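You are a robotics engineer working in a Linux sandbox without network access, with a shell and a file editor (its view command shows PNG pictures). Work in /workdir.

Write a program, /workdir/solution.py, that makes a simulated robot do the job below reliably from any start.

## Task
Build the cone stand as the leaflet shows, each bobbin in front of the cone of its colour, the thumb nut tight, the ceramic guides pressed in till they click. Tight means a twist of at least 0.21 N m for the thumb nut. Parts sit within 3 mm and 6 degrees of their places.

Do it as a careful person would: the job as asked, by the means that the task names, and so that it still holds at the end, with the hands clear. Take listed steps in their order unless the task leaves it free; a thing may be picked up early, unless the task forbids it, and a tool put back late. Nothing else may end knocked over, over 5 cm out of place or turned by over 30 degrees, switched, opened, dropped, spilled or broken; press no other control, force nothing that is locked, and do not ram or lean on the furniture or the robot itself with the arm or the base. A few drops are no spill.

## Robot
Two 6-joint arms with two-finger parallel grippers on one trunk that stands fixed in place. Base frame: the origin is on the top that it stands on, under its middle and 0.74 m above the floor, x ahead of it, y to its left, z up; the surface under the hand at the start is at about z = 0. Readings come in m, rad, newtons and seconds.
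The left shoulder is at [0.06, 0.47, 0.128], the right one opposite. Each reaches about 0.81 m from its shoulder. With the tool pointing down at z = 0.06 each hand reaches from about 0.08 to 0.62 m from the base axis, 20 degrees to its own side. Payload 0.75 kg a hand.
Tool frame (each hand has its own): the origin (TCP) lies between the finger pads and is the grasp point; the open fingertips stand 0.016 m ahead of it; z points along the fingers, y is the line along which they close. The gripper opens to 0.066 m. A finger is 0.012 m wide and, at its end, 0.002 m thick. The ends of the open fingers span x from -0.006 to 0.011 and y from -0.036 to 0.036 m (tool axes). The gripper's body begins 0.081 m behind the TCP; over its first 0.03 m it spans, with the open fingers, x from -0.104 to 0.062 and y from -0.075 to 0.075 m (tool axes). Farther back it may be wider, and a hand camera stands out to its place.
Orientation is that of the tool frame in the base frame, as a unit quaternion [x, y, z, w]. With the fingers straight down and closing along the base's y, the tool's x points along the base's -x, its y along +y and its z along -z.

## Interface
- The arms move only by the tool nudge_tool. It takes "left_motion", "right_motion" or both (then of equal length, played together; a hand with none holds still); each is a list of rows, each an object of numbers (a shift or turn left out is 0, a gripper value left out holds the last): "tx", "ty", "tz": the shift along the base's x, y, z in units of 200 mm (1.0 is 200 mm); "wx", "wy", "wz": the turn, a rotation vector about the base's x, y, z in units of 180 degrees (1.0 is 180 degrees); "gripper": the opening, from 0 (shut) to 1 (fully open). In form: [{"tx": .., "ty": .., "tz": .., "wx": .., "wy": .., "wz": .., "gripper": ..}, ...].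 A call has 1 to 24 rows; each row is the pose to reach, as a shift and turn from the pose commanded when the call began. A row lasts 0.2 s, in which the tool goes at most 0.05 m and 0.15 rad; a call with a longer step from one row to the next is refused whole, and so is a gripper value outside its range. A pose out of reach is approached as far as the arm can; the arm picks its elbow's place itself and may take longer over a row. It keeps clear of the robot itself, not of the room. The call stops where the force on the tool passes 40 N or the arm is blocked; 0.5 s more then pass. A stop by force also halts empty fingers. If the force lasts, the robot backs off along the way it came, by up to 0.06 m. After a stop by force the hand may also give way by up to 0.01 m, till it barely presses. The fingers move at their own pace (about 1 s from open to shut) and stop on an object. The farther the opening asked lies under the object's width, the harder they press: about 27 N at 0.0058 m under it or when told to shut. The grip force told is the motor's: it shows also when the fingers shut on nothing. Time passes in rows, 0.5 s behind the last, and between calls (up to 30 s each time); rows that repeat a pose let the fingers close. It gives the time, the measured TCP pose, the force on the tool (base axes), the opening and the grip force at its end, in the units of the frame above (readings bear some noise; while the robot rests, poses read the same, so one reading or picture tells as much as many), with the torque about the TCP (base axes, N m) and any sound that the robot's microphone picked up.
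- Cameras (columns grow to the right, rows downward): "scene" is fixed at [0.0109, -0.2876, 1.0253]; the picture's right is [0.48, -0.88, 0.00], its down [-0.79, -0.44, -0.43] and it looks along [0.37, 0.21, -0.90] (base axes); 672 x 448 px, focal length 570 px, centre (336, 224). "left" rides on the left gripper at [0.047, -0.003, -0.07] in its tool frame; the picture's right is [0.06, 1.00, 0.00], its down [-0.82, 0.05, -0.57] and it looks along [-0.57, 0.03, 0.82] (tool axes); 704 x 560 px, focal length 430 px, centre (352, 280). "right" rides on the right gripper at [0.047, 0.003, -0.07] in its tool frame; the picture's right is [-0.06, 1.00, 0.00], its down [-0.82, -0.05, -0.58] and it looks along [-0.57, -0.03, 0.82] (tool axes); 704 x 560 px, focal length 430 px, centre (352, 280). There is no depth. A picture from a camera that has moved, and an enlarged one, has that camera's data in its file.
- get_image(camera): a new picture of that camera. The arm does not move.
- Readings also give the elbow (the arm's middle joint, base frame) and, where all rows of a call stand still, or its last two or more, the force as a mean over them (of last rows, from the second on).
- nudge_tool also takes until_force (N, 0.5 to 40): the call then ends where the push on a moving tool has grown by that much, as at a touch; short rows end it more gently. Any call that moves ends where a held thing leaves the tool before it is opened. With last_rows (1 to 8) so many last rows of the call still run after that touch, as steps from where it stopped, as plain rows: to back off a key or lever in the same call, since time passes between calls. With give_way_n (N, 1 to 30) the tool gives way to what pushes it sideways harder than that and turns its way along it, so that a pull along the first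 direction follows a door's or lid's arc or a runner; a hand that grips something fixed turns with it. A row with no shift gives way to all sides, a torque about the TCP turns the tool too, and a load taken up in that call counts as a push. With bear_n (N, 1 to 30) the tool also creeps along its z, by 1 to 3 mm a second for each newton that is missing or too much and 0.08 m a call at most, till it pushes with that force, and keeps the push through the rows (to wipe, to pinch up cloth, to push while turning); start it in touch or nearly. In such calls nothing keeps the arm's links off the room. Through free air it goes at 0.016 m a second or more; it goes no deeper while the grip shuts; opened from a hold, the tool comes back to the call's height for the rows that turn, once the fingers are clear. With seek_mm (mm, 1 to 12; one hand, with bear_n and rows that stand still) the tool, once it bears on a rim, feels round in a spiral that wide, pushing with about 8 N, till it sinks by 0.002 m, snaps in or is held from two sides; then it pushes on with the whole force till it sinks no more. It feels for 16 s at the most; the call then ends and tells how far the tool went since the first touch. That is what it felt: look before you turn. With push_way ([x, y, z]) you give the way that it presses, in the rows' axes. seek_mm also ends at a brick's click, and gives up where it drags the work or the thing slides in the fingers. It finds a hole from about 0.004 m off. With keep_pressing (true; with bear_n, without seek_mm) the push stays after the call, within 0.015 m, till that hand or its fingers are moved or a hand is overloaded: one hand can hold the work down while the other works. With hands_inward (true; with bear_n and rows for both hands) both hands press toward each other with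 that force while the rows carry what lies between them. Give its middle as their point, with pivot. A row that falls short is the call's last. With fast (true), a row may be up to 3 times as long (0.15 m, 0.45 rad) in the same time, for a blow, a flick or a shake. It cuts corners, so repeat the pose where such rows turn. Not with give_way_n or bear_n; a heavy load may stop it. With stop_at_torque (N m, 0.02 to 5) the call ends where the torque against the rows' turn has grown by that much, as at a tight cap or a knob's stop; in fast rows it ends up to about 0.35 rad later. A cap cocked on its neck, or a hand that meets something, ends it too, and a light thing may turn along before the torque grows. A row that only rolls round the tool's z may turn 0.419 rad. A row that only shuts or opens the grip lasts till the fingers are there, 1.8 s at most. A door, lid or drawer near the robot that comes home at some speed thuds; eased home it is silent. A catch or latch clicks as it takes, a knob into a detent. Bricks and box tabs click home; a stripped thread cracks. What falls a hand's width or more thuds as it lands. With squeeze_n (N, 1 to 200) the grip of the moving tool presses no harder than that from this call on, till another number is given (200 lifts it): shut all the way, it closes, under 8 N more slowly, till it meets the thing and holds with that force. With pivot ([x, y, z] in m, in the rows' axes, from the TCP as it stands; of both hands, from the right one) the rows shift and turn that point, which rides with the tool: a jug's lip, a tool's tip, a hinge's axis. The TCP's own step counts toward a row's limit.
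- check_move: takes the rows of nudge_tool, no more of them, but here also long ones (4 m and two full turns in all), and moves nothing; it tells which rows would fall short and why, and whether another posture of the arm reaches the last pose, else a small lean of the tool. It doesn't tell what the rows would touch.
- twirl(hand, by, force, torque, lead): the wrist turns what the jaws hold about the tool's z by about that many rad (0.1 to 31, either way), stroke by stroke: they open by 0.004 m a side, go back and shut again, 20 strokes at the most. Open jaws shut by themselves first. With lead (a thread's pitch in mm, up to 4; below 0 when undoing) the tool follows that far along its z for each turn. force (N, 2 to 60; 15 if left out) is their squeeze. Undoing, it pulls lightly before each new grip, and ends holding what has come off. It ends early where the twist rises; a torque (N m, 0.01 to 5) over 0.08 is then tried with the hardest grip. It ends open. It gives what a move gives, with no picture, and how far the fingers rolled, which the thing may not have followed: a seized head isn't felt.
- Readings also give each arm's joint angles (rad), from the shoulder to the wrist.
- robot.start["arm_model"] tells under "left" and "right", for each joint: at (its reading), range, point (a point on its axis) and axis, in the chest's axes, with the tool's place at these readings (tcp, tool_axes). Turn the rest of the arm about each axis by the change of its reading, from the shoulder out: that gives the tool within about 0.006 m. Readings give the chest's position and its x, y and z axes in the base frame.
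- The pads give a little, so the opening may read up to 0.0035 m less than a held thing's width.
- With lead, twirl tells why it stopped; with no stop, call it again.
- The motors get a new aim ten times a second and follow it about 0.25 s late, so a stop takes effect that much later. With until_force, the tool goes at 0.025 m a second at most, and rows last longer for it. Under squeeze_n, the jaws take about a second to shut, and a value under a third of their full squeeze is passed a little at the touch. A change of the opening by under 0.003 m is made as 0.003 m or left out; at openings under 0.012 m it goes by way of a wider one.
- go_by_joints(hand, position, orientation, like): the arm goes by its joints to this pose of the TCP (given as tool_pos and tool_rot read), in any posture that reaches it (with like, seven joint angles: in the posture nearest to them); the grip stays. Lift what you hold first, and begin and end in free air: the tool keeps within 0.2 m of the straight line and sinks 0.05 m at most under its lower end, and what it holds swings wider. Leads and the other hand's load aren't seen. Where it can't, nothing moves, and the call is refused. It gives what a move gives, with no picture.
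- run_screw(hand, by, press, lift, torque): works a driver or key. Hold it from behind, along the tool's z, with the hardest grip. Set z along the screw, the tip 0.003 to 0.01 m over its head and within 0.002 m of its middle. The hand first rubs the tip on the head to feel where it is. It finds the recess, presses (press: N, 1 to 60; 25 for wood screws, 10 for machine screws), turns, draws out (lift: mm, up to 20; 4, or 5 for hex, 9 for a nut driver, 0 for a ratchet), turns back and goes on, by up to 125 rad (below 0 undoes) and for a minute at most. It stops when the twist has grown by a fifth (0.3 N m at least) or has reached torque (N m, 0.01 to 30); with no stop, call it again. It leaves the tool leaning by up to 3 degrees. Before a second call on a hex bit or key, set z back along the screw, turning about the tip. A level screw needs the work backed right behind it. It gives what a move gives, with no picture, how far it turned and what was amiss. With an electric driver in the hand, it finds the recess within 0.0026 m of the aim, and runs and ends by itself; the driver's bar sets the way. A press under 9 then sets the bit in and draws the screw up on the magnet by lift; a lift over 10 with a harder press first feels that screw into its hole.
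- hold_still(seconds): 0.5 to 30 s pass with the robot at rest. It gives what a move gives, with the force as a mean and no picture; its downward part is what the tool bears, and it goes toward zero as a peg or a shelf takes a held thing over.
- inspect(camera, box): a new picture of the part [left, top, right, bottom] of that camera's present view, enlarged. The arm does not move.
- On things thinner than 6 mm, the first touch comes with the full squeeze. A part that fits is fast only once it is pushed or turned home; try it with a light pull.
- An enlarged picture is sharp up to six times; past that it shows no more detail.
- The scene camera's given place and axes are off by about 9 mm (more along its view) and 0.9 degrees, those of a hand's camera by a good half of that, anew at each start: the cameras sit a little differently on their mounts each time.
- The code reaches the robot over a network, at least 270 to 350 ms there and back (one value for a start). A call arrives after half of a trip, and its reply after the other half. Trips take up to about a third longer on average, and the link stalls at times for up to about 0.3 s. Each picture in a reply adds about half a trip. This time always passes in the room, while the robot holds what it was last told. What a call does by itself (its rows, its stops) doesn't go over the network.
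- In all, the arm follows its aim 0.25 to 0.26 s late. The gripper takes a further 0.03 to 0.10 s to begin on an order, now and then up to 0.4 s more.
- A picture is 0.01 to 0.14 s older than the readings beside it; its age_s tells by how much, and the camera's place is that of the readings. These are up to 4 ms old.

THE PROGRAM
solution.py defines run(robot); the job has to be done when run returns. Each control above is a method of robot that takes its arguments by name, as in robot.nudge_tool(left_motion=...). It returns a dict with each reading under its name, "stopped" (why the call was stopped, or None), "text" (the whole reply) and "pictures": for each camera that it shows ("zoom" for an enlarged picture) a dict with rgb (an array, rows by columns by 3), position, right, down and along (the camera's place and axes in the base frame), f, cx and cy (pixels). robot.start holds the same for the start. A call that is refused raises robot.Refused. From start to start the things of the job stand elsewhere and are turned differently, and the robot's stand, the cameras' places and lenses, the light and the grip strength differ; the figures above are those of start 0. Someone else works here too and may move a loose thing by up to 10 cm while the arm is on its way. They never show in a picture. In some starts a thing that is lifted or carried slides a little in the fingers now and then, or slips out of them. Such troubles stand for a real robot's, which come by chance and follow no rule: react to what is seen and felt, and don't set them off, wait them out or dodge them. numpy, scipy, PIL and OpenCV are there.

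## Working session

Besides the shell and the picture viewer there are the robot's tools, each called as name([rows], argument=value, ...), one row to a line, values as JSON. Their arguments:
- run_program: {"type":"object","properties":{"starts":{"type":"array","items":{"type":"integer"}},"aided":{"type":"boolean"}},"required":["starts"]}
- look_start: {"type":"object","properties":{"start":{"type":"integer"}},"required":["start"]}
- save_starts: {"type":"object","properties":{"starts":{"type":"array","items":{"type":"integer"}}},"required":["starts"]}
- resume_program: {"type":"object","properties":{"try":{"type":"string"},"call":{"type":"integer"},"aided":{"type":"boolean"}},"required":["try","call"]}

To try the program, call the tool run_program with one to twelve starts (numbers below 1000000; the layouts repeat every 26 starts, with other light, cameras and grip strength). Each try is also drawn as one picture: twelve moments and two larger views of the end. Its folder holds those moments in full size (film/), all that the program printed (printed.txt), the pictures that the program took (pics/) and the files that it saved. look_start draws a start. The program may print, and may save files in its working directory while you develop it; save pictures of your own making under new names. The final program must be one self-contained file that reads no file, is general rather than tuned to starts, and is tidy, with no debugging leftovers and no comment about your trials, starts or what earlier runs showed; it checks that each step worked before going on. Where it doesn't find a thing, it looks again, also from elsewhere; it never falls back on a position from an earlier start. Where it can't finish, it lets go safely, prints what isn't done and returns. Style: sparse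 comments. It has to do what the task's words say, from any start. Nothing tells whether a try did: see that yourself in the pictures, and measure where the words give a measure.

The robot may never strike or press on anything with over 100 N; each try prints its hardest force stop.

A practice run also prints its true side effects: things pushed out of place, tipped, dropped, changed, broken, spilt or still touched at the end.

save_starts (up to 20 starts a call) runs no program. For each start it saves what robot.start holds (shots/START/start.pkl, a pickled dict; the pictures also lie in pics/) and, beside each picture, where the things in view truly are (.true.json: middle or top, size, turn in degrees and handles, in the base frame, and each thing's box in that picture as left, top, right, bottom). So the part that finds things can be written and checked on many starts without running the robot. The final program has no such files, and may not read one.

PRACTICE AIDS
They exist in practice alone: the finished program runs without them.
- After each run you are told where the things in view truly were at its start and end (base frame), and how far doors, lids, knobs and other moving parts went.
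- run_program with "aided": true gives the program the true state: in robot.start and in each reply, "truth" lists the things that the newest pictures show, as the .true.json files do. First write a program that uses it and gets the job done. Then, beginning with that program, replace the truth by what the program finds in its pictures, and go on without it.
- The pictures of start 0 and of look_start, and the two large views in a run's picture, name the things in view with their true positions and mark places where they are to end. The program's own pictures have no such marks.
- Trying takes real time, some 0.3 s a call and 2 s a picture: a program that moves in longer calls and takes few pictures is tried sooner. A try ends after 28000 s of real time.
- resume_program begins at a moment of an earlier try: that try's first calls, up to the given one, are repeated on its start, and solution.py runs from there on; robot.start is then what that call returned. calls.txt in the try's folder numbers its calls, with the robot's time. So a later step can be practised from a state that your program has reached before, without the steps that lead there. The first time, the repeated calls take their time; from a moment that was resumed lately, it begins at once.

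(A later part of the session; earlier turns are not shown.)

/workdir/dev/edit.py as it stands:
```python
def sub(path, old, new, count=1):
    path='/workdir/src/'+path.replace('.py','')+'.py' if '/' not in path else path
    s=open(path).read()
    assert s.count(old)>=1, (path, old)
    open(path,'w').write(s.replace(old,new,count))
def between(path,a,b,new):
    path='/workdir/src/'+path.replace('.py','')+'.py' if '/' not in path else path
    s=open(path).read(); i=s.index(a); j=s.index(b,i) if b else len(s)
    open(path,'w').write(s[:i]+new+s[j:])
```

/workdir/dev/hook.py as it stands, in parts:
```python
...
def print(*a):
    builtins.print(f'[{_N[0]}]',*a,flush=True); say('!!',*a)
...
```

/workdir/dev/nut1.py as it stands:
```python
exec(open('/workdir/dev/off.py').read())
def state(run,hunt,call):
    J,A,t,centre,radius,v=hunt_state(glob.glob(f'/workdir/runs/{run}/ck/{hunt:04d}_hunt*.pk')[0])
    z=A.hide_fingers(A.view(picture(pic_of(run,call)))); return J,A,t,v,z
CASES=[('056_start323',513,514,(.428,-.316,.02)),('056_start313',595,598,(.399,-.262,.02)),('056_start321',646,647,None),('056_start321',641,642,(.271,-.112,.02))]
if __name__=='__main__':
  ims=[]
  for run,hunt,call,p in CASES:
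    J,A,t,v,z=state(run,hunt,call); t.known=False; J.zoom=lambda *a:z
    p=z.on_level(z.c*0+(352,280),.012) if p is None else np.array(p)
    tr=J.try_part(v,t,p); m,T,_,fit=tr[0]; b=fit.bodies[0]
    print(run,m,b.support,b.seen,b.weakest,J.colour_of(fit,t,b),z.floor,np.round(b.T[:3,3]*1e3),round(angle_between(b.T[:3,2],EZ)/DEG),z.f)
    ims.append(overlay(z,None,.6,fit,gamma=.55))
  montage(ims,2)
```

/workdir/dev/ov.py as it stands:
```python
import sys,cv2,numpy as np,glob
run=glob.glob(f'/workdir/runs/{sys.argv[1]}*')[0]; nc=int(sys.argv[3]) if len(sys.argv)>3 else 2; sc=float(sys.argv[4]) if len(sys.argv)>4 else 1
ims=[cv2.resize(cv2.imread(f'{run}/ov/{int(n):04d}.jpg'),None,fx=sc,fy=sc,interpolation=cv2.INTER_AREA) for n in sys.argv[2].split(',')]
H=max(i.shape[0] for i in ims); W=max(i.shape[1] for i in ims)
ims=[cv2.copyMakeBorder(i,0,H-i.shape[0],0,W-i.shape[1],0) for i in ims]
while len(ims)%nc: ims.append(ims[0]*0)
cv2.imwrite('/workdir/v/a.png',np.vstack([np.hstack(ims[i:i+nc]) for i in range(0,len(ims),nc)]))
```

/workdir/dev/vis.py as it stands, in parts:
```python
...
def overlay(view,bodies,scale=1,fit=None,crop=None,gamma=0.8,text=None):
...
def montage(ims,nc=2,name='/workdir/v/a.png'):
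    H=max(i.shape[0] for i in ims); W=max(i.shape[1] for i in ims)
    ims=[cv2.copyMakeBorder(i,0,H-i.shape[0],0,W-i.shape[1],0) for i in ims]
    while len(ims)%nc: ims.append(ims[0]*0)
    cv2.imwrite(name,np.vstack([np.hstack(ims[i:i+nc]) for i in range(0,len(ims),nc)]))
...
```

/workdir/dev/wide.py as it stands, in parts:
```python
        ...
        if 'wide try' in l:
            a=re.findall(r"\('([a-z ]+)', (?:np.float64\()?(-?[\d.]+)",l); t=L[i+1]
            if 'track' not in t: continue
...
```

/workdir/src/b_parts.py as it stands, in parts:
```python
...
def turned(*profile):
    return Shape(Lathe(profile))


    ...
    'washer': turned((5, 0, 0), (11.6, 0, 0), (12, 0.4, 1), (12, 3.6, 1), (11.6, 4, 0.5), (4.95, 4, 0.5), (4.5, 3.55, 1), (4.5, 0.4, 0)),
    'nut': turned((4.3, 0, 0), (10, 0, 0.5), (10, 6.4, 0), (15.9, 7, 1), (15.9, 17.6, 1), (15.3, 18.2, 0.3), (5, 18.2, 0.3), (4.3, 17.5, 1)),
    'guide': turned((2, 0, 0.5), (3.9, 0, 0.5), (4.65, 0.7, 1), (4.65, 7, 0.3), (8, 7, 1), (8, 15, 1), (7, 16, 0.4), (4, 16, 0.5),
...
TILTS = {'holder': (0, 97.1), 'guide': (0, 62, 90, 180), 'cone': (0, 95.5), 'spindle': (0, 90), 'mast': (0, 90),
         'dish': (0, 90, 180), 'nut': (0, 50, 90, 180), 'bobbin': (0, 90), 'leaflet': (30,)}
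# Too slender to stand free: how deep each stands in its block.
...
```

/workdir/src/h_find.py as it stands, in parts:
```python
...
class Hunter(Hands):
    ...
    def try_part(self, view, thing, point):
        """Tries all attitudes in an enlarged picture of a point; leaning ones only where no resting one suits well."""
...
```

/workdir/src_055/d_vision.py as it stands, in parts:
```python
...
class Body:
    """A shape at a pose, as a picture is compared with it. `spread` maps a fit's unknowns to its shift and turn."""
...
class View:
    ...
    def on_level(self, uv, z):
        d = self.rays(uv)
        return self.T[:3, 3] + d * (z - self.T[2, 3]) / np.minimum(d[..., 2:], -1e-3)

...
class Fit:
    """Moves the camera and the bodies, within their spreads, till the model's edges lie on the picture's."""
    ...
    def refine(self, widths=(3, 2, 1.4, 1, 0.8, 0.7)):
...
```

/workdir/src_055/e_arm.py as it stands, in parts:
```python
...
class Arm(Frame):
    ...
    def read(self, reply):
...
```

View /workdir/v/a.png

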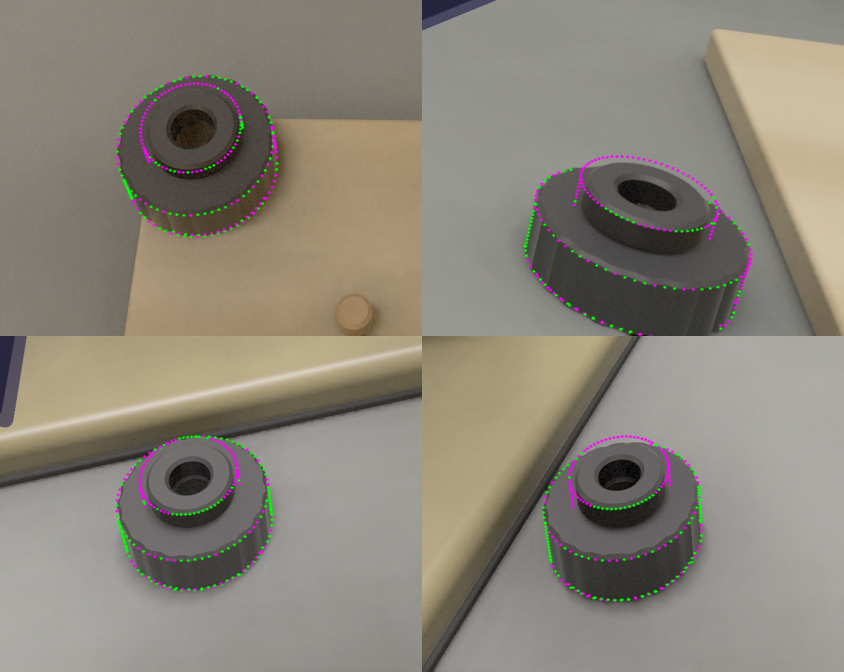

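```bash
cd /workdir && cat > dev/nut2.py <<'E'
exec(open('/workdir/dev/nut1.py').read().split("if __name__")[0])
S=[]
for run,hunt,call,p in CASES:
    J,A,t,v,z=state(run,hunt,call); t.known=False; J.zoom=lambda *a:z
    p=z.on_level(z.c*0+(352,280),.012) if p is None else np.array(p)
    tr=J.try_part(v,t,p); m,T,_,fit=tr[0]; b=fit.bodies[0]; S.append((z,z.T.copy(),b.T.copy()))
def score(prof,show=False):
    sh=turned(*prof); out=[]; ims=[]
    for z,C,T in S:
        z.T=C.copy(); L=np.diag([1e-3]*3+[.02]*3); b=Body(sh,T,L); f=Fit(z,[b],np.zeros((6,6))).refine((4,3,2,1.5,1,.7)); out.append(b.support)
        if show: ims.append(overlay(z,None,.6,f,gamma=.55))
    if show: montage(ims,2)
    return np.array(out)
def prof(r,c,h,R,hole,ch,top): return [(hole,ch,0),(hole+ch,0,1),(r-c,0,1),(r,c,1),(r,h,1),(R,h,1),(R,top-.6,1),(R-.6,top,0),(5,top,0),(4.3,top-.7,0)]
x=np.array([9,.7,6.6,15.9,4.2,.8,18.2]); best=score(prof(*x)).mean()
for step in (.4,.2,.2,.1):
    for i in range(len(x)):
        for s in (-1,1):
            while True:
                y=x.copy(); y[i]+=s*step; v=score(prof(*y)).mean()
                if v>best+.002: x,best=y,v
                else: break
    print(x,best)
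print(score(prof(*x),True))
E
export OMP_NUM_THREADS=1; python3 dev/nut2.py
```

```text
[ 9.   0.7  6.6 15.9  4.2  0.8 17.8] 0.689281697834702
[ 9.   0.7  6.8 15.9  4.2  0.8 17.8] 0.6982652916584953
[ 9.   0.7  6.8 15.9  4.2  0.8 17.8] 0.6982652916584953
[ 9.   0.7  6.8 15.9  4.2  0.8 17.8] 0.6982652916584953
[0.69 0.64 0.75 0.72]
```

View /workdir/v/a.png

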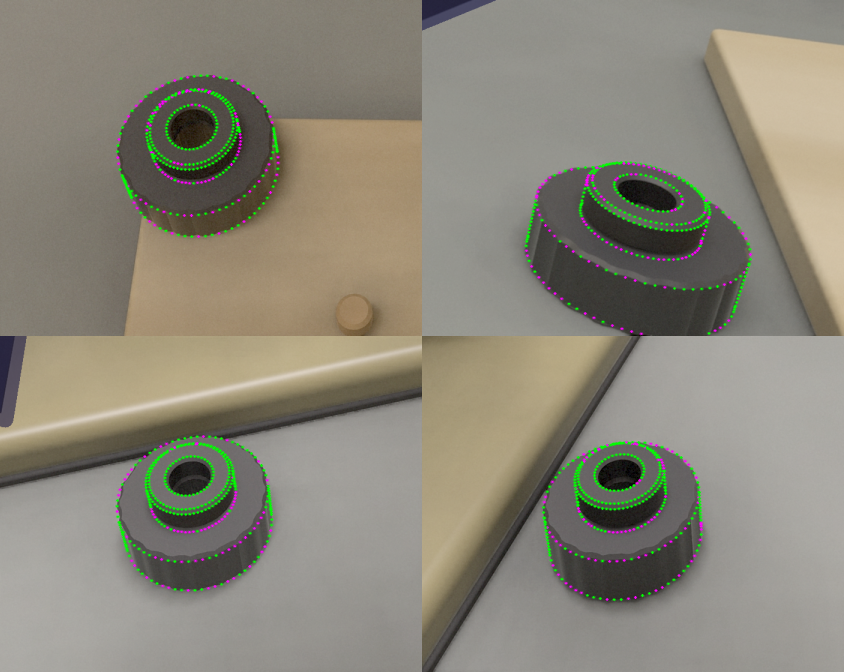

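```bash
cd /workdir && python3 - <<'E'
exec(open('/workdir/dev/edit.py').read())
sub('b_parts',"""turned((4.3, 0, 0), (10, 0, 0.5), (10, 6.4, 0), (15.9, 7, 1), (15.9, 17.6, 1), (15.3, 18.2, 0.3), (5, 18.2, 0.3), (4.3, 17.5, 1)),""",
"""turned((4.2, 0.8, 0.7), (5, 0, 0.5), (8.3, 0, 0.5), (9, 0.7, 0.7), (9, 6.9, 0.2), (15.9, 7, 1), (15.9, 17.6, 1),
                  (15.3, 18.2, 0.3), (5, 18.2, 0.3), (4.3, 17.5, 1)),""")
sub('b_parts',"'nut': (0, 50, 90, 180)","'nut': (0, 43, 90, 180)")
E
export OMP_NUM_THREADS=1; python3 dev/nut1.py; for d in runs/056_*; do awk -v d=${d##*start} '/DROP/{k=$3" "$4; a=1; n=0} a&&/FOUND/{sub(/.*FOUND/,""); printf "%s %s|",d,$0; a=0} /checkpoint/{if(a) printf "%s %s none|",d,k; a=0}' $d/log.txt; echo; done | sed 's/  */ /g'; awk '/DROP guide arm/{a=1} a' runs/056_start315/log.txt | grep -v "trials\|try_part\|vague" | head -60 | cut -c1-170 | sed 's/np.float64//g'
```

```text
056_start323 0.6134135709560303 0.6541384813756445 291.1 0.631994372110648 ('black', 0.8000937767131353) 0.01980343908071518 [ 432. -312.   28.] 180 1857.4
312 holder [210. 8. 19.] tilt 23 white|312 cone [440. none|312 guide arm none|312 guide [ 442. -403. 18.] tilt 0 white|
313 felt [273. none|313 cone [367. 184. 29.] tilt 95 blue|313 guide arm [ 314. -199. 4.] tilt 0 steel|
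314 bobbin [ 325. -244. 23.] tilt 48 blue|314 dish [356. 180. 14.] tilt 0 black|314 felt [232. 25. 3.] tilt 0 red|314 felt [275. 144. 20.] tilt 24 red|
315 spindle [259. -66. 66.] tilt 0 steel|315 felt [262. none|315 guide arm [ 262. -150. 4.] tilt 2 steel|
317 holder [484. 22. 13.] tilt 115 white|317 cone [434. none|317 washer [ 406. -297. 11.] tilt 0 brass|317 guide [ 302. -544. 9.] tilt 90 white|
318 bobbin [ 396. -378. 15.] tilt 0 brown|318 spindle [351. 16. 50.] tilt 1 steel|318 dish [295. 123. 28.] tilt 29 black|318 felt [255. none|
321 cone [ 292. -151. 22.] tilt 96 blue|321 guide arm [ 289. -308. 20.] tilt 0 steel|321 washer [ 337. -118. 2.] tilt 0 brass|
323 holder [284. 170. 27.] tilt 0 white|323 washer [ none|
324 bobbin [ 396. -337. 14.] tilt 0 blue|324 dish [353. none|324 felt [261. none|324 guide [ 408. -485. 17.] tilt 180 white|

329 spindle [188. 59. 5.] tilt 90 steel|329 spindle [450. 195. 13.] tilt 90 steel|
332 dish [308. 159. 28.] tilt 28 black|332 holder [297. 299. 27.] tilt 0 white|332 mast [392. -83. 8.] tilt 90 steel|332 guide [ 360. -199. 8.] tilt 90 white|
!! DROP guide arm [ 263. -143.  234.]
!! >> nudge_tool None thud
  449 grip 31.3
  450 grip 0.0
!! the guide arm slipped in the fingers; trying again
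  451 grip 0.0
  452 grip 31.9
  [455] track 0.85 z2.4 0.5s base76 leaf88 left88 righ76 bobb80 mast85 dish83 cone85
  [456] FOUND guide arm [ 262. -150.    4.] tilt 2 steel
    off [  -1.7   97.4 -215.9] tilt 2.1
plan guide arm right Seat tilt -0 take 60 at [ 262. -150.    4.] 0.2s
  [458] track 0.85 z2.5 0.2s base76 guid89
      459 go miss [ 0.2  0.9 -0.9] [0.1 0.  0.2] F [-1. -1.  2.] 38.1
  [460] track 0.85 z1.7 0.2s base70 guid89
      461 go miss [0.2 0.1 0.8] [-0.1  0.1  0.1] F [-0. -1.  0.] 38.1
  462 grip 23.6
  [466] track 0.81 z1.5 0.9s base60 righ88 bobb43 guid85 MISS bobbin 0.35
      467 go miss [0.8 0.1 0.3] [ 0.1  0.1 -0.2] F [ 0.  3. -1.] 23.6
  [468] track 0.84 z0.9 0.6s base73 righ88 bobb50 guid86 dish68 MISS bobbin 0.29
    off [ 1.3  1.4 31.4] tilt 1.0
    off [-1.3 -0.3 21.1] tilt 0.4
    off [-1.3 -0.3 21.1] tilt 0.4
    off [-1.3 -0.3 21.1] tilt 0.4
  [473] track 0.85 z1.0 0.4s base74 righ88 bobb76 bobb67 guid87 dish62
    off [-1.8 -1.4 21.3] tilt 0.2
    off [-1.8 -1.4 21.3] tilt 0.2
      474 go miss [-0.4 -2.6 21.2] [ 3.  -1.1 -0.1] F [ 0. -0. 14.] 23.6
  [475] track 0.84 z0.8 0.3s base69 righ87 bobb66 guid88 dish71
    off [ 1.1  0.2 21.6] tilt 3.2
      476 go miss [ 0.2 -1.4 23.3] [ 3.4 -1.2 -0.1] F [-1. -3. 23.] 23.2
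  [477] track 0.85 z1.3 0.3s base82 righ86 guid86 dish75
    off [-0.5 -0.6 21.8] tilt 3.6
      478 go miss [ 0.7 -0.1 22.9] [ 3.5 -1.3  0. ] F [ 1.  3. 27.] 23.6
  [479] recheck moved guide arm [-0.02  0.11 -3.29] [-0.66 -3.11 -0.06] score 0.84
  [479] track 0.80 z0.8 0.3s base59 righ87 guid84 dish79
    off [-1.3 -1.  21.7] tilt 1.2
      480 go miss [ 0.2 -1.3 -2.8] [-0.5  0.2 -0.2] F [-1. -5. -6.] 23.2
  [482] track 0.83 z2.1 0.3s base81 righ87 bobb43 bobb50 guid84 dish54
    off [ 0.6  1.  27. ] tilt 0.4
    off [-0.9 -0.8 17.3] tilt 1.1
    off [-0.9 -0.8 17.3] tilt 1.1
    off [-0.9 -0.8 17.3] tilt 1.1
  [488] track 0.85 z0.7 0.3s base77 righ86 bobb47 bobb46 guid87 dish79
    off [-1.2 -1.9 17.2] tilt 1.1
    off [-1.2 -1.9 17.2] tilt 1.1
      489 go miss [-0.4 -0.4  5.9] [ 0.9 -0.2 -0.1] F [2. 3. 4.] 23.2
  [490] track 0.84 z0.8 0.3s base83 righ83 bobb59 bobb45 mast75 guid87 dish69
    off [-0.6 -1.5  6.1] tilt 0.8
      491 go miss [0.2 1.8 8. ] [ 1.4 -0.4  0.1] F [ 2.  6. 16.] 23.2
  [492] track 0.82 z0.5 0.7s base80 righ84 bobb56 guid83 dish67 MISS mast 0.27
    off [-2.2 -2.6  6.3] tilt 1.6
      493 go miss [ 0.1  1.9 11. ] [ 1.8 -0.7  0.2] F [ 1.  2. 16.] 23.2
  [494] track 0.82 z0.5 0.8s base78 righ83 guid84 dish55 MISS mast 0.27
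    off [-2.2 -2.8  6.5] tilt 2.0
      495 go miss [-1.3  0.1  0.3] [-0.1  0.   0.1] F [-3. -7. -6.] 23.2
  [496] recheck moved mast [0.49 0.36 0.16] [-1.89  1.47  0.6 ] score 0.57
  [497] wide try [('base', 0.47)] 0.05
  [497] track 0.85 z3.2 1.0s base81 righ86 mast51 guid83 dish75
    off [ 1.7  0.6 31.9] tilt 1.2
    off [-0.1 -1.1 25.5] tilt 0.4Traceback (most recent call last):
  File "/workdir/dev/nut1.py", line 11, in <module>
    tr=J.try_part(v,t,p); m,T,_,fit=tr[0]; b=fit.bodies[0]
                                    ~~^^^
IndexError: list index out of range
```

```bash
cd /workdir && awk '/DROP guide arm/{a=1} a' runs/056_start315/log.txt | grep -v "trials\|try_part\|vague\|  off" | sed -n 42,110p | cut -c1-150 | sed 's/np.float64//g; s/  */ /g'; python3 dev/ov.py 056_start315 460,468,479,497 2 0.7
```

```text
 [503] track 0.83 z0.4 0.4s base89 guid81
 509 go miss [ 0.2 0.1 -0.2] [-0.1 -0. -0.2] F [-2. -5. -5.] 23.2
 [511] track 0.85 z3.0 0.3s base84 guid83
 515 go miss [ 0.7 0.8 -0.9] [-0.3 -0.1 -0.1] F [-1. -2. -1.] 23.2
 [516] recheck moved mast [0.09 0.92 0.2 ] [-2.11 0.61 -0.01] score 0.72
 [517] track 0.83 z0.9 0.3s base88 mast71 guid82
 [521] track 0.80 z0.4 0.3s base83 guid79
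 522 go miss [-0.6 -1. 1.7] [0.2 0. 0.3] F [ 2. 3. -1.] 23.2
 [523] track 0.85 z0.5 0.5s base85 righ92 guid80 MISS mast 0.31
 524 go miss [-1.2 -1.7 2.2] [0.1 0.2 0.2] F [-1. 1. 2.] 23.2
 [525] track 0.84 z0.6 0.6s base84 righ92 guid80 MISS mast 0.10
 526 go miss [ 0.1 -1.3 1.8] [ 0. -0. -0.1] F [-3. -6. -6.] 23.2
 [527] track 0.83 z0.5 0.4s base75 righ93 guid80 MISS mast 0.31
!! >> nudge_tool None thud
 528 grip 30.4
 [530] track 0.78 z3.3 1.5s base73 righ93 bobb88 spin51 dish57 felt70 cone79 MISS mast 0.14 MISS guide arm 0.25
!! the guide arm does not show where it should be; trying again
 531 grip 36.3
 [535] track 0.75 z2.8 1.0s base62 leaf79 left89 righ71 bobb84 nut69 guid71 dish51 MISS mast 0.27 MISS guide arm 0.25 MISS cone 0.09 MISS spindle 0.1
 [537] FOUND guide arm [ 267. -200. 19.] tilt 19 steel
plan guide arm right Seat tilt 23 take 43 at [ 267. -200. 19.] 0.2s
 [539] recheck moved guide arm [ 8.02 0.78 -13.79] [15.41 8.77 0.56] score 0.85
 [539] track 0.85 z3.2 0.5s base68 leaf90 righ71 guid85 MISS nut 0.33
 540 go miss [-0.4 -0.7 -1.6] [-0.5 0.1 -0.2] F [-1. -2. 1.] 38.1
 [541] track 0.86 z1.9 0.1s leaf89 righ60 guid88
 542 go miss [-0.5 1.4 6. ] [ 0. -0.4 0.4] F [-12. -10. 26.] 36.6
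!! >> nudge_tool stopped in row 3 (right hand): the force on the tool passed its limit at 43 None
!! the right hand met something; trying again
 544 grip 42.8
 [547] track 0.81 z3.5 0.3s base72 leaf89 righ69 guid81 guid79 dish69 dish76
plan guide arm right Seat tilt -0 take 43 at [ 274. -199. 4.] 0.2s
 [549] track 0.86 z1.6 0.1s base66 guid86
 550 go miss [ 0.1 0.9 -1.6] [-0.2 -0. 0. ] F [1. 3. 3.] 37.5
 [551] track 0.82 z1.3 0.1s guid82
 552 go miss [-0.1 -0.5 -0.6] [-0. 0.3 -0.1] F [-1. 0. 1.] 37.5
 553 grip 23.2
 [556] track 0.85 z1.6 0.9s base63 leaf90 left86 bobb83 bobb85 guid85 MISS dish 0.18 MISS cone -0.00 MISS felt -0.01
 557 go miss [ 1. 1. -0.5] [ 0.2 -0. -0.1] F [2. 6. 3.] 23.2
 [558] track 0.86 z0.7 0.7s base72 leaf90 left89 bobb85 bobb86 guid82 MISS dish 0.02 MISS cone -0.10 MISS felt 0.09
 [561] track 0.86 z0.7 0.7s base73 leaf90 left92 bobb88 bobb85 guid80 MISS mast 0.29 MISS dish 0.06 MISS cone -0.05 MISS felt 0.14
 562 go miss [ 0.3 -0.5 2.7] [ 0.4 -0.2 -0.1] F [3. 6. 5.] 23.2
 [563] track 0.84 z0.4 0.7s base71 leaf89 left87 bobb84 bobb84 guid79 MISS mast 0.34 MISS dish 0.02 MISS cone -0.07 MISS felt 0.11
 564 go miss [ 1.5 -0.9 2.6] [ 0.3 -0.3 -0.2] F [ 0. -3. 2.] 23.2
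 [565] track 0.84 z1.0 0.7s base65 leaf91 left88 bobb84 bobb84 guid79 MISS mast 0.38 MISS dish 0.09 MISS cone -0.05 MISS felt -0.08
 566 go miss [ 0.6 -0.3 0.2] [-0.1 -0.2 -0.1] F [-0. -3. -3.] 23.2
 [567] track 0.84 z0.5 0.8s base67 leaf92 left77 bobb86 bobb85 guid80 MISS mast 0.39 MISS dish 0.06 MISS cone 0.10 MISS felt 0.20
!! >> nudge_tool None thud
 568 grip 30.1
 [570] track 0.81 z0.9 1.3s base61 leaf90 left92 bobb82 bobb86 MISS mast 0.22 MISS guide arm 0.29 MISS dish 0.00 MISS cone 0.06 MISS spindle 0.28 MIS
!! the guide arm does not show where it should be; trying again
 571 grip 36.3
 [574] track 0.73 z1.5 1.2s base59 leaf78 left90 righ69 bobb81 nut66 guid67 dish46 MISS mast 0.16 MISS guide arm 0.28 MISS cone 0.09 MISS spindle 0.0
 [576] FOUND guide arm [ 280. -158. 3.] tilt 1 steel
plan guide arm right Seat tilt 23 take 71 at [ 280. -158. 3.] 0.9s
 [578] track 0.85 z3.4 0.2s base73 left86 guid89
 579 go miss [-0.8 0.4 -0.7] [-0.1 0.3 -0. ] F [1. 1. 2.] 32.9
 [580] track 0.84 z1.1 0.2s base72 left83 guid88
 581 go miss [-1. -0.4 0.3] [ 0. 0.2 -0.1] F [1. 0. 3.] 32.9
 582 go miss [-0.1 0.2 0.9] [ 0.2 0. -0. ] F [-4. -3. 0.] 32.9
 583 grip 23.2
 [586] track 0.85 z1.4 0.9s base56 leaf85 left82 guid81 MISS cone -0.01 MISS dish 0.15
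 587 go miss [-0.2 -0.4 0.5] [ 0.1 -0.1 0.1] F [ 1. 1. -3.] 23.2
 [588] track 0.85 z1.4 0.3s base67 leaf94 left81 guid83
 [591] track 0.83 z1.4 0.5s base73 leaf93 left81 guid81 cone47 MISS mast 0.17
 592 go miss [0.4 0.2 0.6] [ 0.1 -0.2 -0. ] F [2. 5. 1.] 23.2
 [593] track 0.82 z1.0 0.7s base63 leaf94 left76 guid84 MISS mast 0.37 MISS cone 0.24
 594 go miss [-0.7 0.9 -0.1] [0.1 0.1 0.1] F [2. 6. 2.] 23.2
 [595] track 0.84 z0.4 0.5s base62 leaf88 left80 guid85 MISS mast 0.26
!! >> nudge_tool None thud
```

View /workdir/v/a.png

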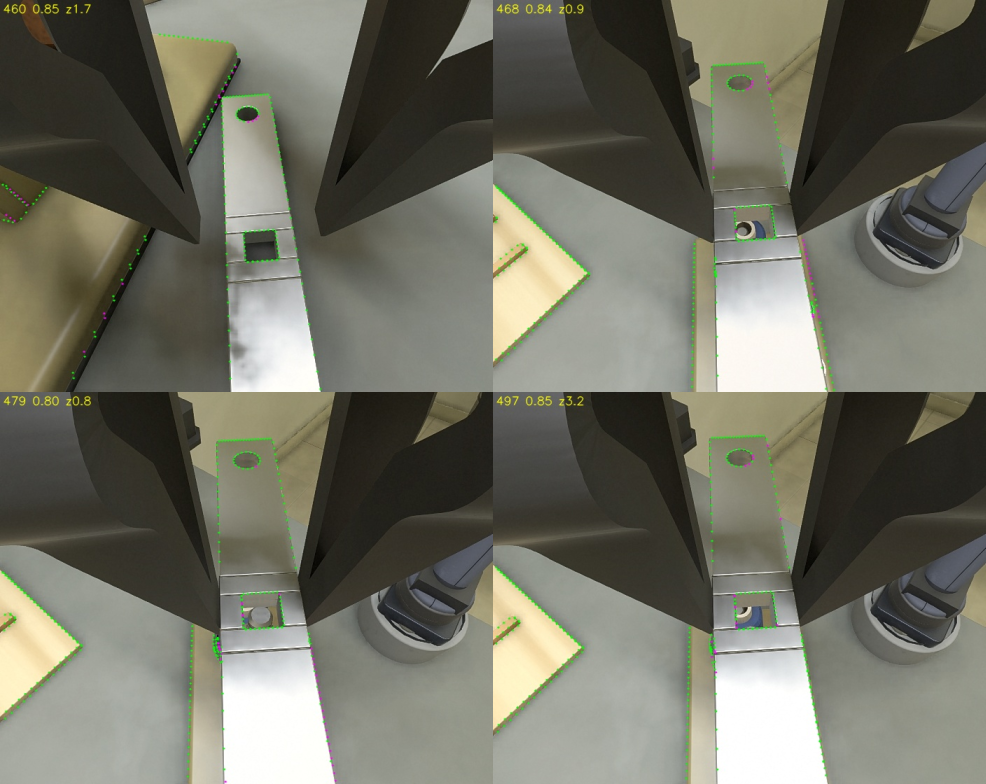

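```bash
cd /workdir && cat dev/dips.py; python3 dev/dips.py 052; python3 dev/dips.py 055; for d in runs/05[25]_*; do awk -v d=${d##*start} '/checkpoint guidearm0/{a=1} /checkpoint washer0/{a=0} a&&/track/{n++; if(/MISS mast/) s=s"M"; else if(/ mast[0-9]/) s=s"s"; else s=s"."} a&&/recheck moved mast/{s=s"R"} a&&/ grip /{s=s"|"} END{printf "%s %s   ",d,s}' $d/log.txt; done; echo; grep -h "recheck moved \(mast\|spindle\|guide arm\)" runs/055_*/log.txt | cut -c1-100 | sed 's/  */ /g' | head -30
```

```text
import sys,re,glob,collections
rows=collections.defaultdict(list)
for d in sorted(glob.glob(f'/workdir/runs/{sys.argv[1]}_start*')):
    L=open(d+'/log.txt').read().split('== checkpoint ')[1:]
    calls=[int(b.split()[2]) for b in L]
    for i,b in enumerate(L):
        name=b.split()[0].rstrip('01')
        if i+1<len(L): n=calls[i+1]-calls[i]
        else: n=int(re.findall(r'(\d+) (?:go|grip)',b)[-1])-calls[i] if re.findall(r'(\d+) (?:go|grip)',b) else 0
        t=re.findall(r'plan .*? tilt (-?\d+)',b)
        rows[name].append(f"{n}({','.join(t).replace('-0','0')})")
print(' '.join(d.split('start')[1] for d in sorted(glob.glob(f'/workdir/runs/{sys.argv[1]}_start*'))))
for k,v in rows.items(): print(k,' '.join(v))
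262 265 266 267 268 271 272 275 276 279 282 284
base 22() 19() 17() 21() 20() 19() 19() 20() 17() 21() 17() 18()
bobbin 24(8) 22(0) 25(0) 23(0) 27(8) 23(0) 22(8) 23(0) 28(15) 25(8) 22(0) 23(0) 25(8) 28(8) 24(15) 24(0) 22(15) 33(0,0) 25(8) 22(8) 24(8) 22(8) 28(8) 26(8)
spindle 31(15) 30(15) 30(15) 24(23) 42(15) 35(15) 34(23) 33(15) 26(0) 35(23) 31(15) 27(23) 31(30) 25(23) 31(15) 32(15) 29(15) 103(15) 27(0) 27(30) 34(15) 23(15) 50(23) 22(15)
dish 24(23) 25(23) 23(23) 29(23) 21(23) 24(23) 22(30) 24(8) 27(8) 27(30) 22(15) 26(38) 24(30) 23(15) 22(15) 23(23) 27(23) 22(30) 24(0) 25(30) 22(23) 27(23) 26(30) 22(23)
felt 22(23) 25(23) 25(15) 24(23) 24(23) 21(23) 21(23) 26(0) 24(0) 21(30) 22(15) 24(23) 23(30) 22(15) 22(15) 25(23) 23(15) 25(23) 21(0) 22(30) 35(23) 23(23) 24(30) 23(15)
holder 26(23) 25(60) 24(23) 41(-120,-53) 25(23) 28(60) 22(30) 23(0) 23(0) 25(60) 25(23) 24(60) 27(30) 22(15) 21(23) 21(23) 28(23) 24(23) 25(0) 24(60) 32(23) 41(105,60) 26(60) 24(23)
cone 29(30) 28(23) 27(23) 26(30) 37(23) 30(23) 33(30) 27(0) 23(0) 26(30) 30(23) 36(30) 25(38) 24(23) 35(23) 28(30) 29(23) 32(30) 23(8) 29(38) 26(30) 29(23) 24(30) 24(23)
mast 29(0) 35(0) 60(0) 26(0) 28(0) 29(0) 55(0) 35(0) 28(0) 26(0) 25(0) 26(0)
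guidearm 89(0,0) 25(0) 28(8) 25(8) 26(8) 25(8) 38(0) 25(8) 23(8) 29(0) 29(8) 24(0)
washer 26(8) 23(0) 27(8) 21(8) 21(8) 25(0) 22(0) 22(0) 26(8) 21(0) 22(8) 20(0)
nut 110(0,0) 101(0) 149(0) 94(0) 114(0) 93(0) 102(0) 91(0) 147(0) 93(0) 96(0) 101(0)
guide 33(0) 36(8) 34(0) 32(8) 39(53) 32(8) 49(90,60) 32(15) 36(23) 66(0) 34(0) 33(15) 30(0) 30(0) 28(0) 31(8) 36(60) 29(0) 31(15) 30(0) 30(8) 64(90,60,0) 31(0) 51(90,60)
square 6() 6() 6() 6() 15() 6() 6() 6() 4() 6() 4() 13()
end 0() 0() 0() 0() 0() 0() 0() 0() 0() 0() 0() 0()
286 287 289 290 295 296 299 300 303 304 307 309
base 18() 20() 22() 19() 36() 24() 17() 22() 17() 18() 17() 39()
bobbin 33(23) 22(0) 27(8) 32(8) 29(8) 33(0) 23(8) 24(8) 23(0) 22(8) 25(15) 27(8) 35(15) 28(0) 27(8) 23(0) 27(0) 29(0) 36(15) 25(0) 21(15) 26(0) 26(0) 23(0)
spindle 30(15) 23(23) 29(23) 44(15) 26(8) 40(23) 32(23) 28(23) 27(15) 29(15) 30(8) 30(23) 36(23) 25(15) 28(15) 23(15) 36(0) 29(30) 42(15) 28(15) 32(30) 38(0) 28(15) 25(23)
dish 24(15) 25(23) 24(30) 29(15) 27(8) 28(30) 24(23) 25(30) 23(23) 24(23) 24(8) 25(30) 28(23) 27(23) 24(23) 24(15) 27(0) 24(30) 24(23) 29(23) 24(30) 22(8) 25(15) 22(30)
felt 25(15) 21(23) 28(23) 22(15) 24(8) 67(30) 28(23) 31(23) 25(23) 23(23) 26(0) 24(30) 24(23) 22(15) 24(23) 21(15) 121(0,0,0) 22(30) 23(23) 24(23) 24(30) 23(0) 21(15) 25(23)
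holder 26(15) 27(23) 27(30) 24(15) 33(8) 26(30) 24(23) 23(30) 26(23) 26(23) 58(0,0) 26(30) 27(23) 23(23) 28(23) 33(15) 24(0) 43(30) 30(23) 27(23) 23(38) 24(0) 24(15) 22(30)
cone 26(23) 32(30) 27(30) 39(15) 30(15) 28(30) 24(30) 25(30) 28(23) 28(23) 35(8) 31(30) 31(30) 29(23) 39(23,30) 26(23) 29(8) 31(38) 30(30) 32(23) 31(45) 23(8) 28(23) 28(30)
mast 27(0) 44(0) 25(0) 25(0) 48(0) 37(0) 66(0) 63(0) 29(0) 40(0) 57(0) 27(0)
guidearm 24(8) 38(8,8) 23(0) 24(0) 24(8) 30(0) 28(8) 35(0) 29(8) 29(8) 28(8) 25(0)
washer 23(8) 28(8) 21(0) 25(8) 23(8) 24(8) 27(8) 22(0) 29(8) 22(0) 63(8) 24(0)
nut 98(0) 97(0) 97(0) 92(0) 99(0) 86(0) 112(0) 105(0) 103(0) 99(0) 87(0)
guide 31(0) 35(8) 33(8) 32(0) 39(15) 38(0) 28(0) 28(8) 29(15) 32(0) 37(15) 30(0) 36(8) 39(0) 28(0) 28(15) 37(15) 31(30) 29(15) 36(0) 31(0) 34(53)
square 15() 15() 14() 15() 4() 6() 6() 17() 4() 15() 17()
end 0() 0() 0() 0() 0() 0() 0() 0() 0() 0() 0()
262 ...|||...|...sMM.ssss...sMs..ssM|s   265 ...|...sM|s   266 ...|..sss|s   267 ...|...sMM|s   268 ...|...sM|s   271 ...|...sss|s   272 ...|...sss..sM|s   275 ...|...sMM|s   276 ...|...ss|s   279 ...|...Ms|s   282 .s.|...Msss|s   284 ...|...sM|s   286 ...|...ss|s   287 ...|||...|...sMM|s   289 ...|...ss|s   290 ...|...ss|s   295 ...|..Mss|s   296 ...|...Msss|s   299 .s.|...sMM|s   300 ...|...MMM.sss|s   303 ...|...ss|s   304 ...|...ss|s   307 ...|...sss|s   309 ...|...sM|s   
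 [392] recheck moved guide arm [-0.05 0.53 -0.55] [ 0.49 -2.08 0.09] score 0.84
 [121] recheck moved spindle [10.97 -0.93 25. ] [ 0.81 1.71 -0.03] score 0.82
 [124] recheck moved spindle [-2.37 0.6 0.42] [-0.3 -1.74 0.24] score 0.87
 [166] recheck moved spindle [-3.07 0.32 1.34] [-0.23 -2.76 0.18] score 0.85
 [662] recheck moved guide arm [ 0.55 0.25 -0.55] [ 0.77 -1.82 -0.25] score 0.80
 [376] recheck moved mast [-2.34 -0.17 -0.15] [ 0.06 -0.67 0.46] score 0.74
 [414] recheck moved guide arm [ 1.11 1.37 -1.54] [ 1.23 -0.3 -0.11] score 0.78
 [153] recheck moved spindle [-4.57 -0.16 1.83] [ 0.24 -3.93 0.14] score 0.79
 [459] recheck moved guide arm [-1.33 0.15 6.37] [-0.57 -1.86 -0.14] score 0.83
 [163] recheck moved spindle [ 1.04 -0.66 -0.31] [ 0.59 1.16 -0.07] score 0.79
 [418] recheck moved mast [-3.72 -0.14 -0.07] [ 0.06 -1. 0.37] score 0.78
 [131] recheck moved spindle [-1.51 -0.52 1.5 ] [ 0.47 -0.47 0.02] score 0.78
 [432] recheck moved guide arm [ 0.42 1.15 -1.27] [0.69 1.51 0.08] score 0.85
 [117] recheck moved spindle [-4.13 0.27 2.34] [-0.09 -3.81 0.26] score 0.77
 [160] recheck moved spindle [ 0.52 0.81 -2.98] [ 0.12 -0.42 0.02] score 0.75
 [419] recheck moved guide arm [-0.54 2.17 -1.22] [ 1.25 -1.4 0.05] score 0.82
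 [162] recheck moved spindle [-3.91 0.6 1.3 ] [-0.21 -2.84 0.62] score 0.77
```

```bash
cd /workdir && awk '/DROP guide arm/{a=1} /checkpoint washer/{a=0} a' runs/056_start313/log.txt | grep -v "trials\|try_part\|vague" | uniq | cut -c1-120 | sed 's/  */ /g; s/track //; s/ tilt//' | grep -v "go miss" | sed -n 5,62p | tr '\n' '|'; echo; echo; awk '/checkpoint square/{a=1} a' runs/056_start312/log.txt | grep -v "final" | cut -c1-120 | sed 's/  */ /g; s/track //' | head -24
```

```text
!! the guide arm slipped in the fingers; trying again| 447 grip 0.0| 448 grip 31.9| [451] 0.76 z1.2 0.4s base60 leaf94 righ76 nut59 guid70 dish85 felt56 cone48| [452] FOUND guide arm [ 314. -199. 4.] 0 steel| off [ -96.5 126.7 -215.1] 0.4|plan guide arm right Seat -0 take -37 at [ 314. -199. 4.] 0.3s| [454] recheck moved guide arm [ 0.24 0.9 -0.84] [ 0.36 -1.37 0.15] score 0.80| [454] 0.73 z1.2 0.2s righ80 guid81 nut53| [456] 0.73 z1.2 0.2s righ71 guid74 MISS nut 0.39| 458 grip 23.5| [462] 0.77 z1.6 0.6s base75 left92 guid73 MISS bobbin 0.28 MISS bobbin 0.34| [464] 0.77 z0.6 0.4s base77 left93 bobb53 guid75 MISS bobbin 0.37| off [ 0.3 1. 29.2] 0.7| off [-0.8 -2.9 15.3] 1.1| [468] 0.75 z0.6 0.4s base69 left89 bobb69 bobb54 guid77 MISS mast 0.26| off [-1.5 -3.6 14.9] 1.0| [470] 0.77 z0.6 0.8s base83 left92 bobb54 guid72 dish69 MISS bobbin 0.38 MISS mast 0.36| off [-0.6 -0.8 7.1] 1.4| [472] 0.79 z1.6 0.7s base84 left89 bobb58 mast77 guid77 dish64 MISS bobbin 0.36| off [-0.3 -1.7 6.4] 1.2| [474] 0.76 z1.4 0.5s base83 left91 bobb49 mast66 guid76 dish67 MISS bobbin 0.39| off [-0.2 -1.7 6.2] 1.6| [477] 0.77 z0.5 0.7s base81 left90 bobb53 guid76 MISS bobbin 0.31| off [ 0.2 1.6 29.7] 0.8| off [-0.5 -1.5 15.6] 1.3| [480] 0.74 z1.1 0.3s base73 left92 bobb56 bobb57 mast68 guid76| off [-0.1 -1.4 15.6] 1.1|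 [482] 0.77 z3.5 0.4s base83 left91 bobb60 bobb48 mast72 guid76 dish72| off [ 0. -1.7 6.2] 0.6| [484] 0.75 z1.6 0.3s base83 left88 bobb58 bobb42 mast64 guid75 dish66| off [-0.1 -1.6 6.1] 1.1| [486] 0.77 z2.2 0.6s base86 left91 bobb53 mast53 guid77 dish66 MISS bobbin 0.39| off [-0.4 -1.6 6.1] 1.5| [489] 0.77 z0.5 0.3s base79 left92 bobb61 bobb40 guid76| off [-0.2 0.8 25.5] 0.2| off [-0.3 0. 22.1] 0.5| off [-0.8 -1.5 22.1] 0.4| [496] 0.80 z0.4 0.7s base77 left92 bobb47 guid79 dish57 MISS bobbin 0.34| off [-0. 0.9 27.3] 0.4| off [-0.7 -0.8 22.1] 0.3| off [-1. -2.3 22.2] 0.2| [505] 0.77 z0.4 0.8s base78 left94 bobb43 guid74 dish44 MISS bobbin 0.34| off [ 0.3 1.1 30.7] 1.1| off [-0.7 -1.7 22.2] 0.2| off [-0.9 -2.4 22.2] 0.2| [511] 0.77 z0.4 0.6s base80 left93 bobb44 bobb47 guid75 MISS dish 0.27| off [ 0.9 1.3 29.3] 0.9| off [ 0.4 -0.8 17.9] 0.8| [514] 0.78 z0.7 0.3s base78 left90 bobb68 bobb48 guid78 dish63| off [-0.4 -2.3 17.6] 0.6| [516] 0.77 z0.8 0.5s base87 left89 bobb61 bobb43 mast67 guid78 dish64| off [ 0.2 -1.2 5.8] 1.1| [518] 0.76 z1.6 0.6s base83 left91 bobb60 bobb41 guid74 dish64 MISS mast 0.35| off [ 0.1 -1.4 6.1] 1.1| [520] 0.77 z0.9 0.4s base89 left91 bobb52 mast42 guid79 dish65 MISS bobbin 0.39| off [-0.3 -1.6 6.1] 1.6| [523] 0.77 z0.3 0.6s base71 left94 bobb41 guid75 MISS bobbin 0.40 MISS dish 0.37|

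== checkpoint square call 727 cpu 238 06:20:21
 [729] 0.81 z3.2 0.8s base71 left85 mast79 guid87 wash45 nut78 guid83 guid77 spin50 dish79 felt56 cone81
!! skew -3.4
 [731] 0.78 z2.2 1.3s base80 left80 righ83 bobb77 bobb57 guid72 wash56 nut80 guid76 guid75 dish73 cone63
 732 go miss [-0.3 0.1 -1.8] [-0.3 0. 0.2] F [2. 8. 3.] 39.9
 733 go miss [ 0.7 -0.2 -0.3] [ 0. 0. -0.1] F [2. 5. 2.] 39.9
 734 grip 24.0
 735 grip 39.9
 [738] 0.84 z2.5 1.4s base85 left88 mast89 guid90 wash54 nut70 guid81 guid73 spin70 dish83 felt59 cone74 cone82 M
!! skew -2.5
 [740] 0.78 z2.1 0.8s base78 left80 righ83 bobb78 bobb58 guid75 wash55 nut78 guid77 guid77 dish78 dish67 cone61
 741 go miss [ 0. -0. -1.] [-0.2 -0. 0.1] F [ 0. -0. -1.] 38.9
 742 grip 24.3
 743 grip 40.3
 [746] 0.81 z2.2 0.7s left88 mast87 guid83 wash60 nut69 guid81 guid68 spin53 cone83
!! skew -3.2
 [748] 0.78 z2.1 0.9s base78 left79 righ84 bobb77 bobb56 guid68 wash70 nut80 guid75 guid75 dish82 dish75 cone45 c
 749 go miss [-0.2 1.2 -3.8] [-0.3 -0.1 0. ] F [-1. 1. -1.] 38.9
 750 go miss [0.5 1.5 1.1] [ 0.3 -0.2 -0. ] F [3. 8. 3.] 38.9
 751 go miss [-0.3 -1. 1.2] [ 0.2 -0.1 -0.1] F [ 1. 2. -0.] 38.9
 752 go miss [-0.1 -0.8 1.1] [ 0.2 -0.1 0.3] F [-2. -6. -4.] 38.9
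 753 grip 24.8
 754 grip 39.6
 [757] 0.84 z2.3 1.3s base81 left87 mast89 guid89 wash55 nut67 guid80 guid77 spin71 dish81 felt65 cone74 cone81 M
```

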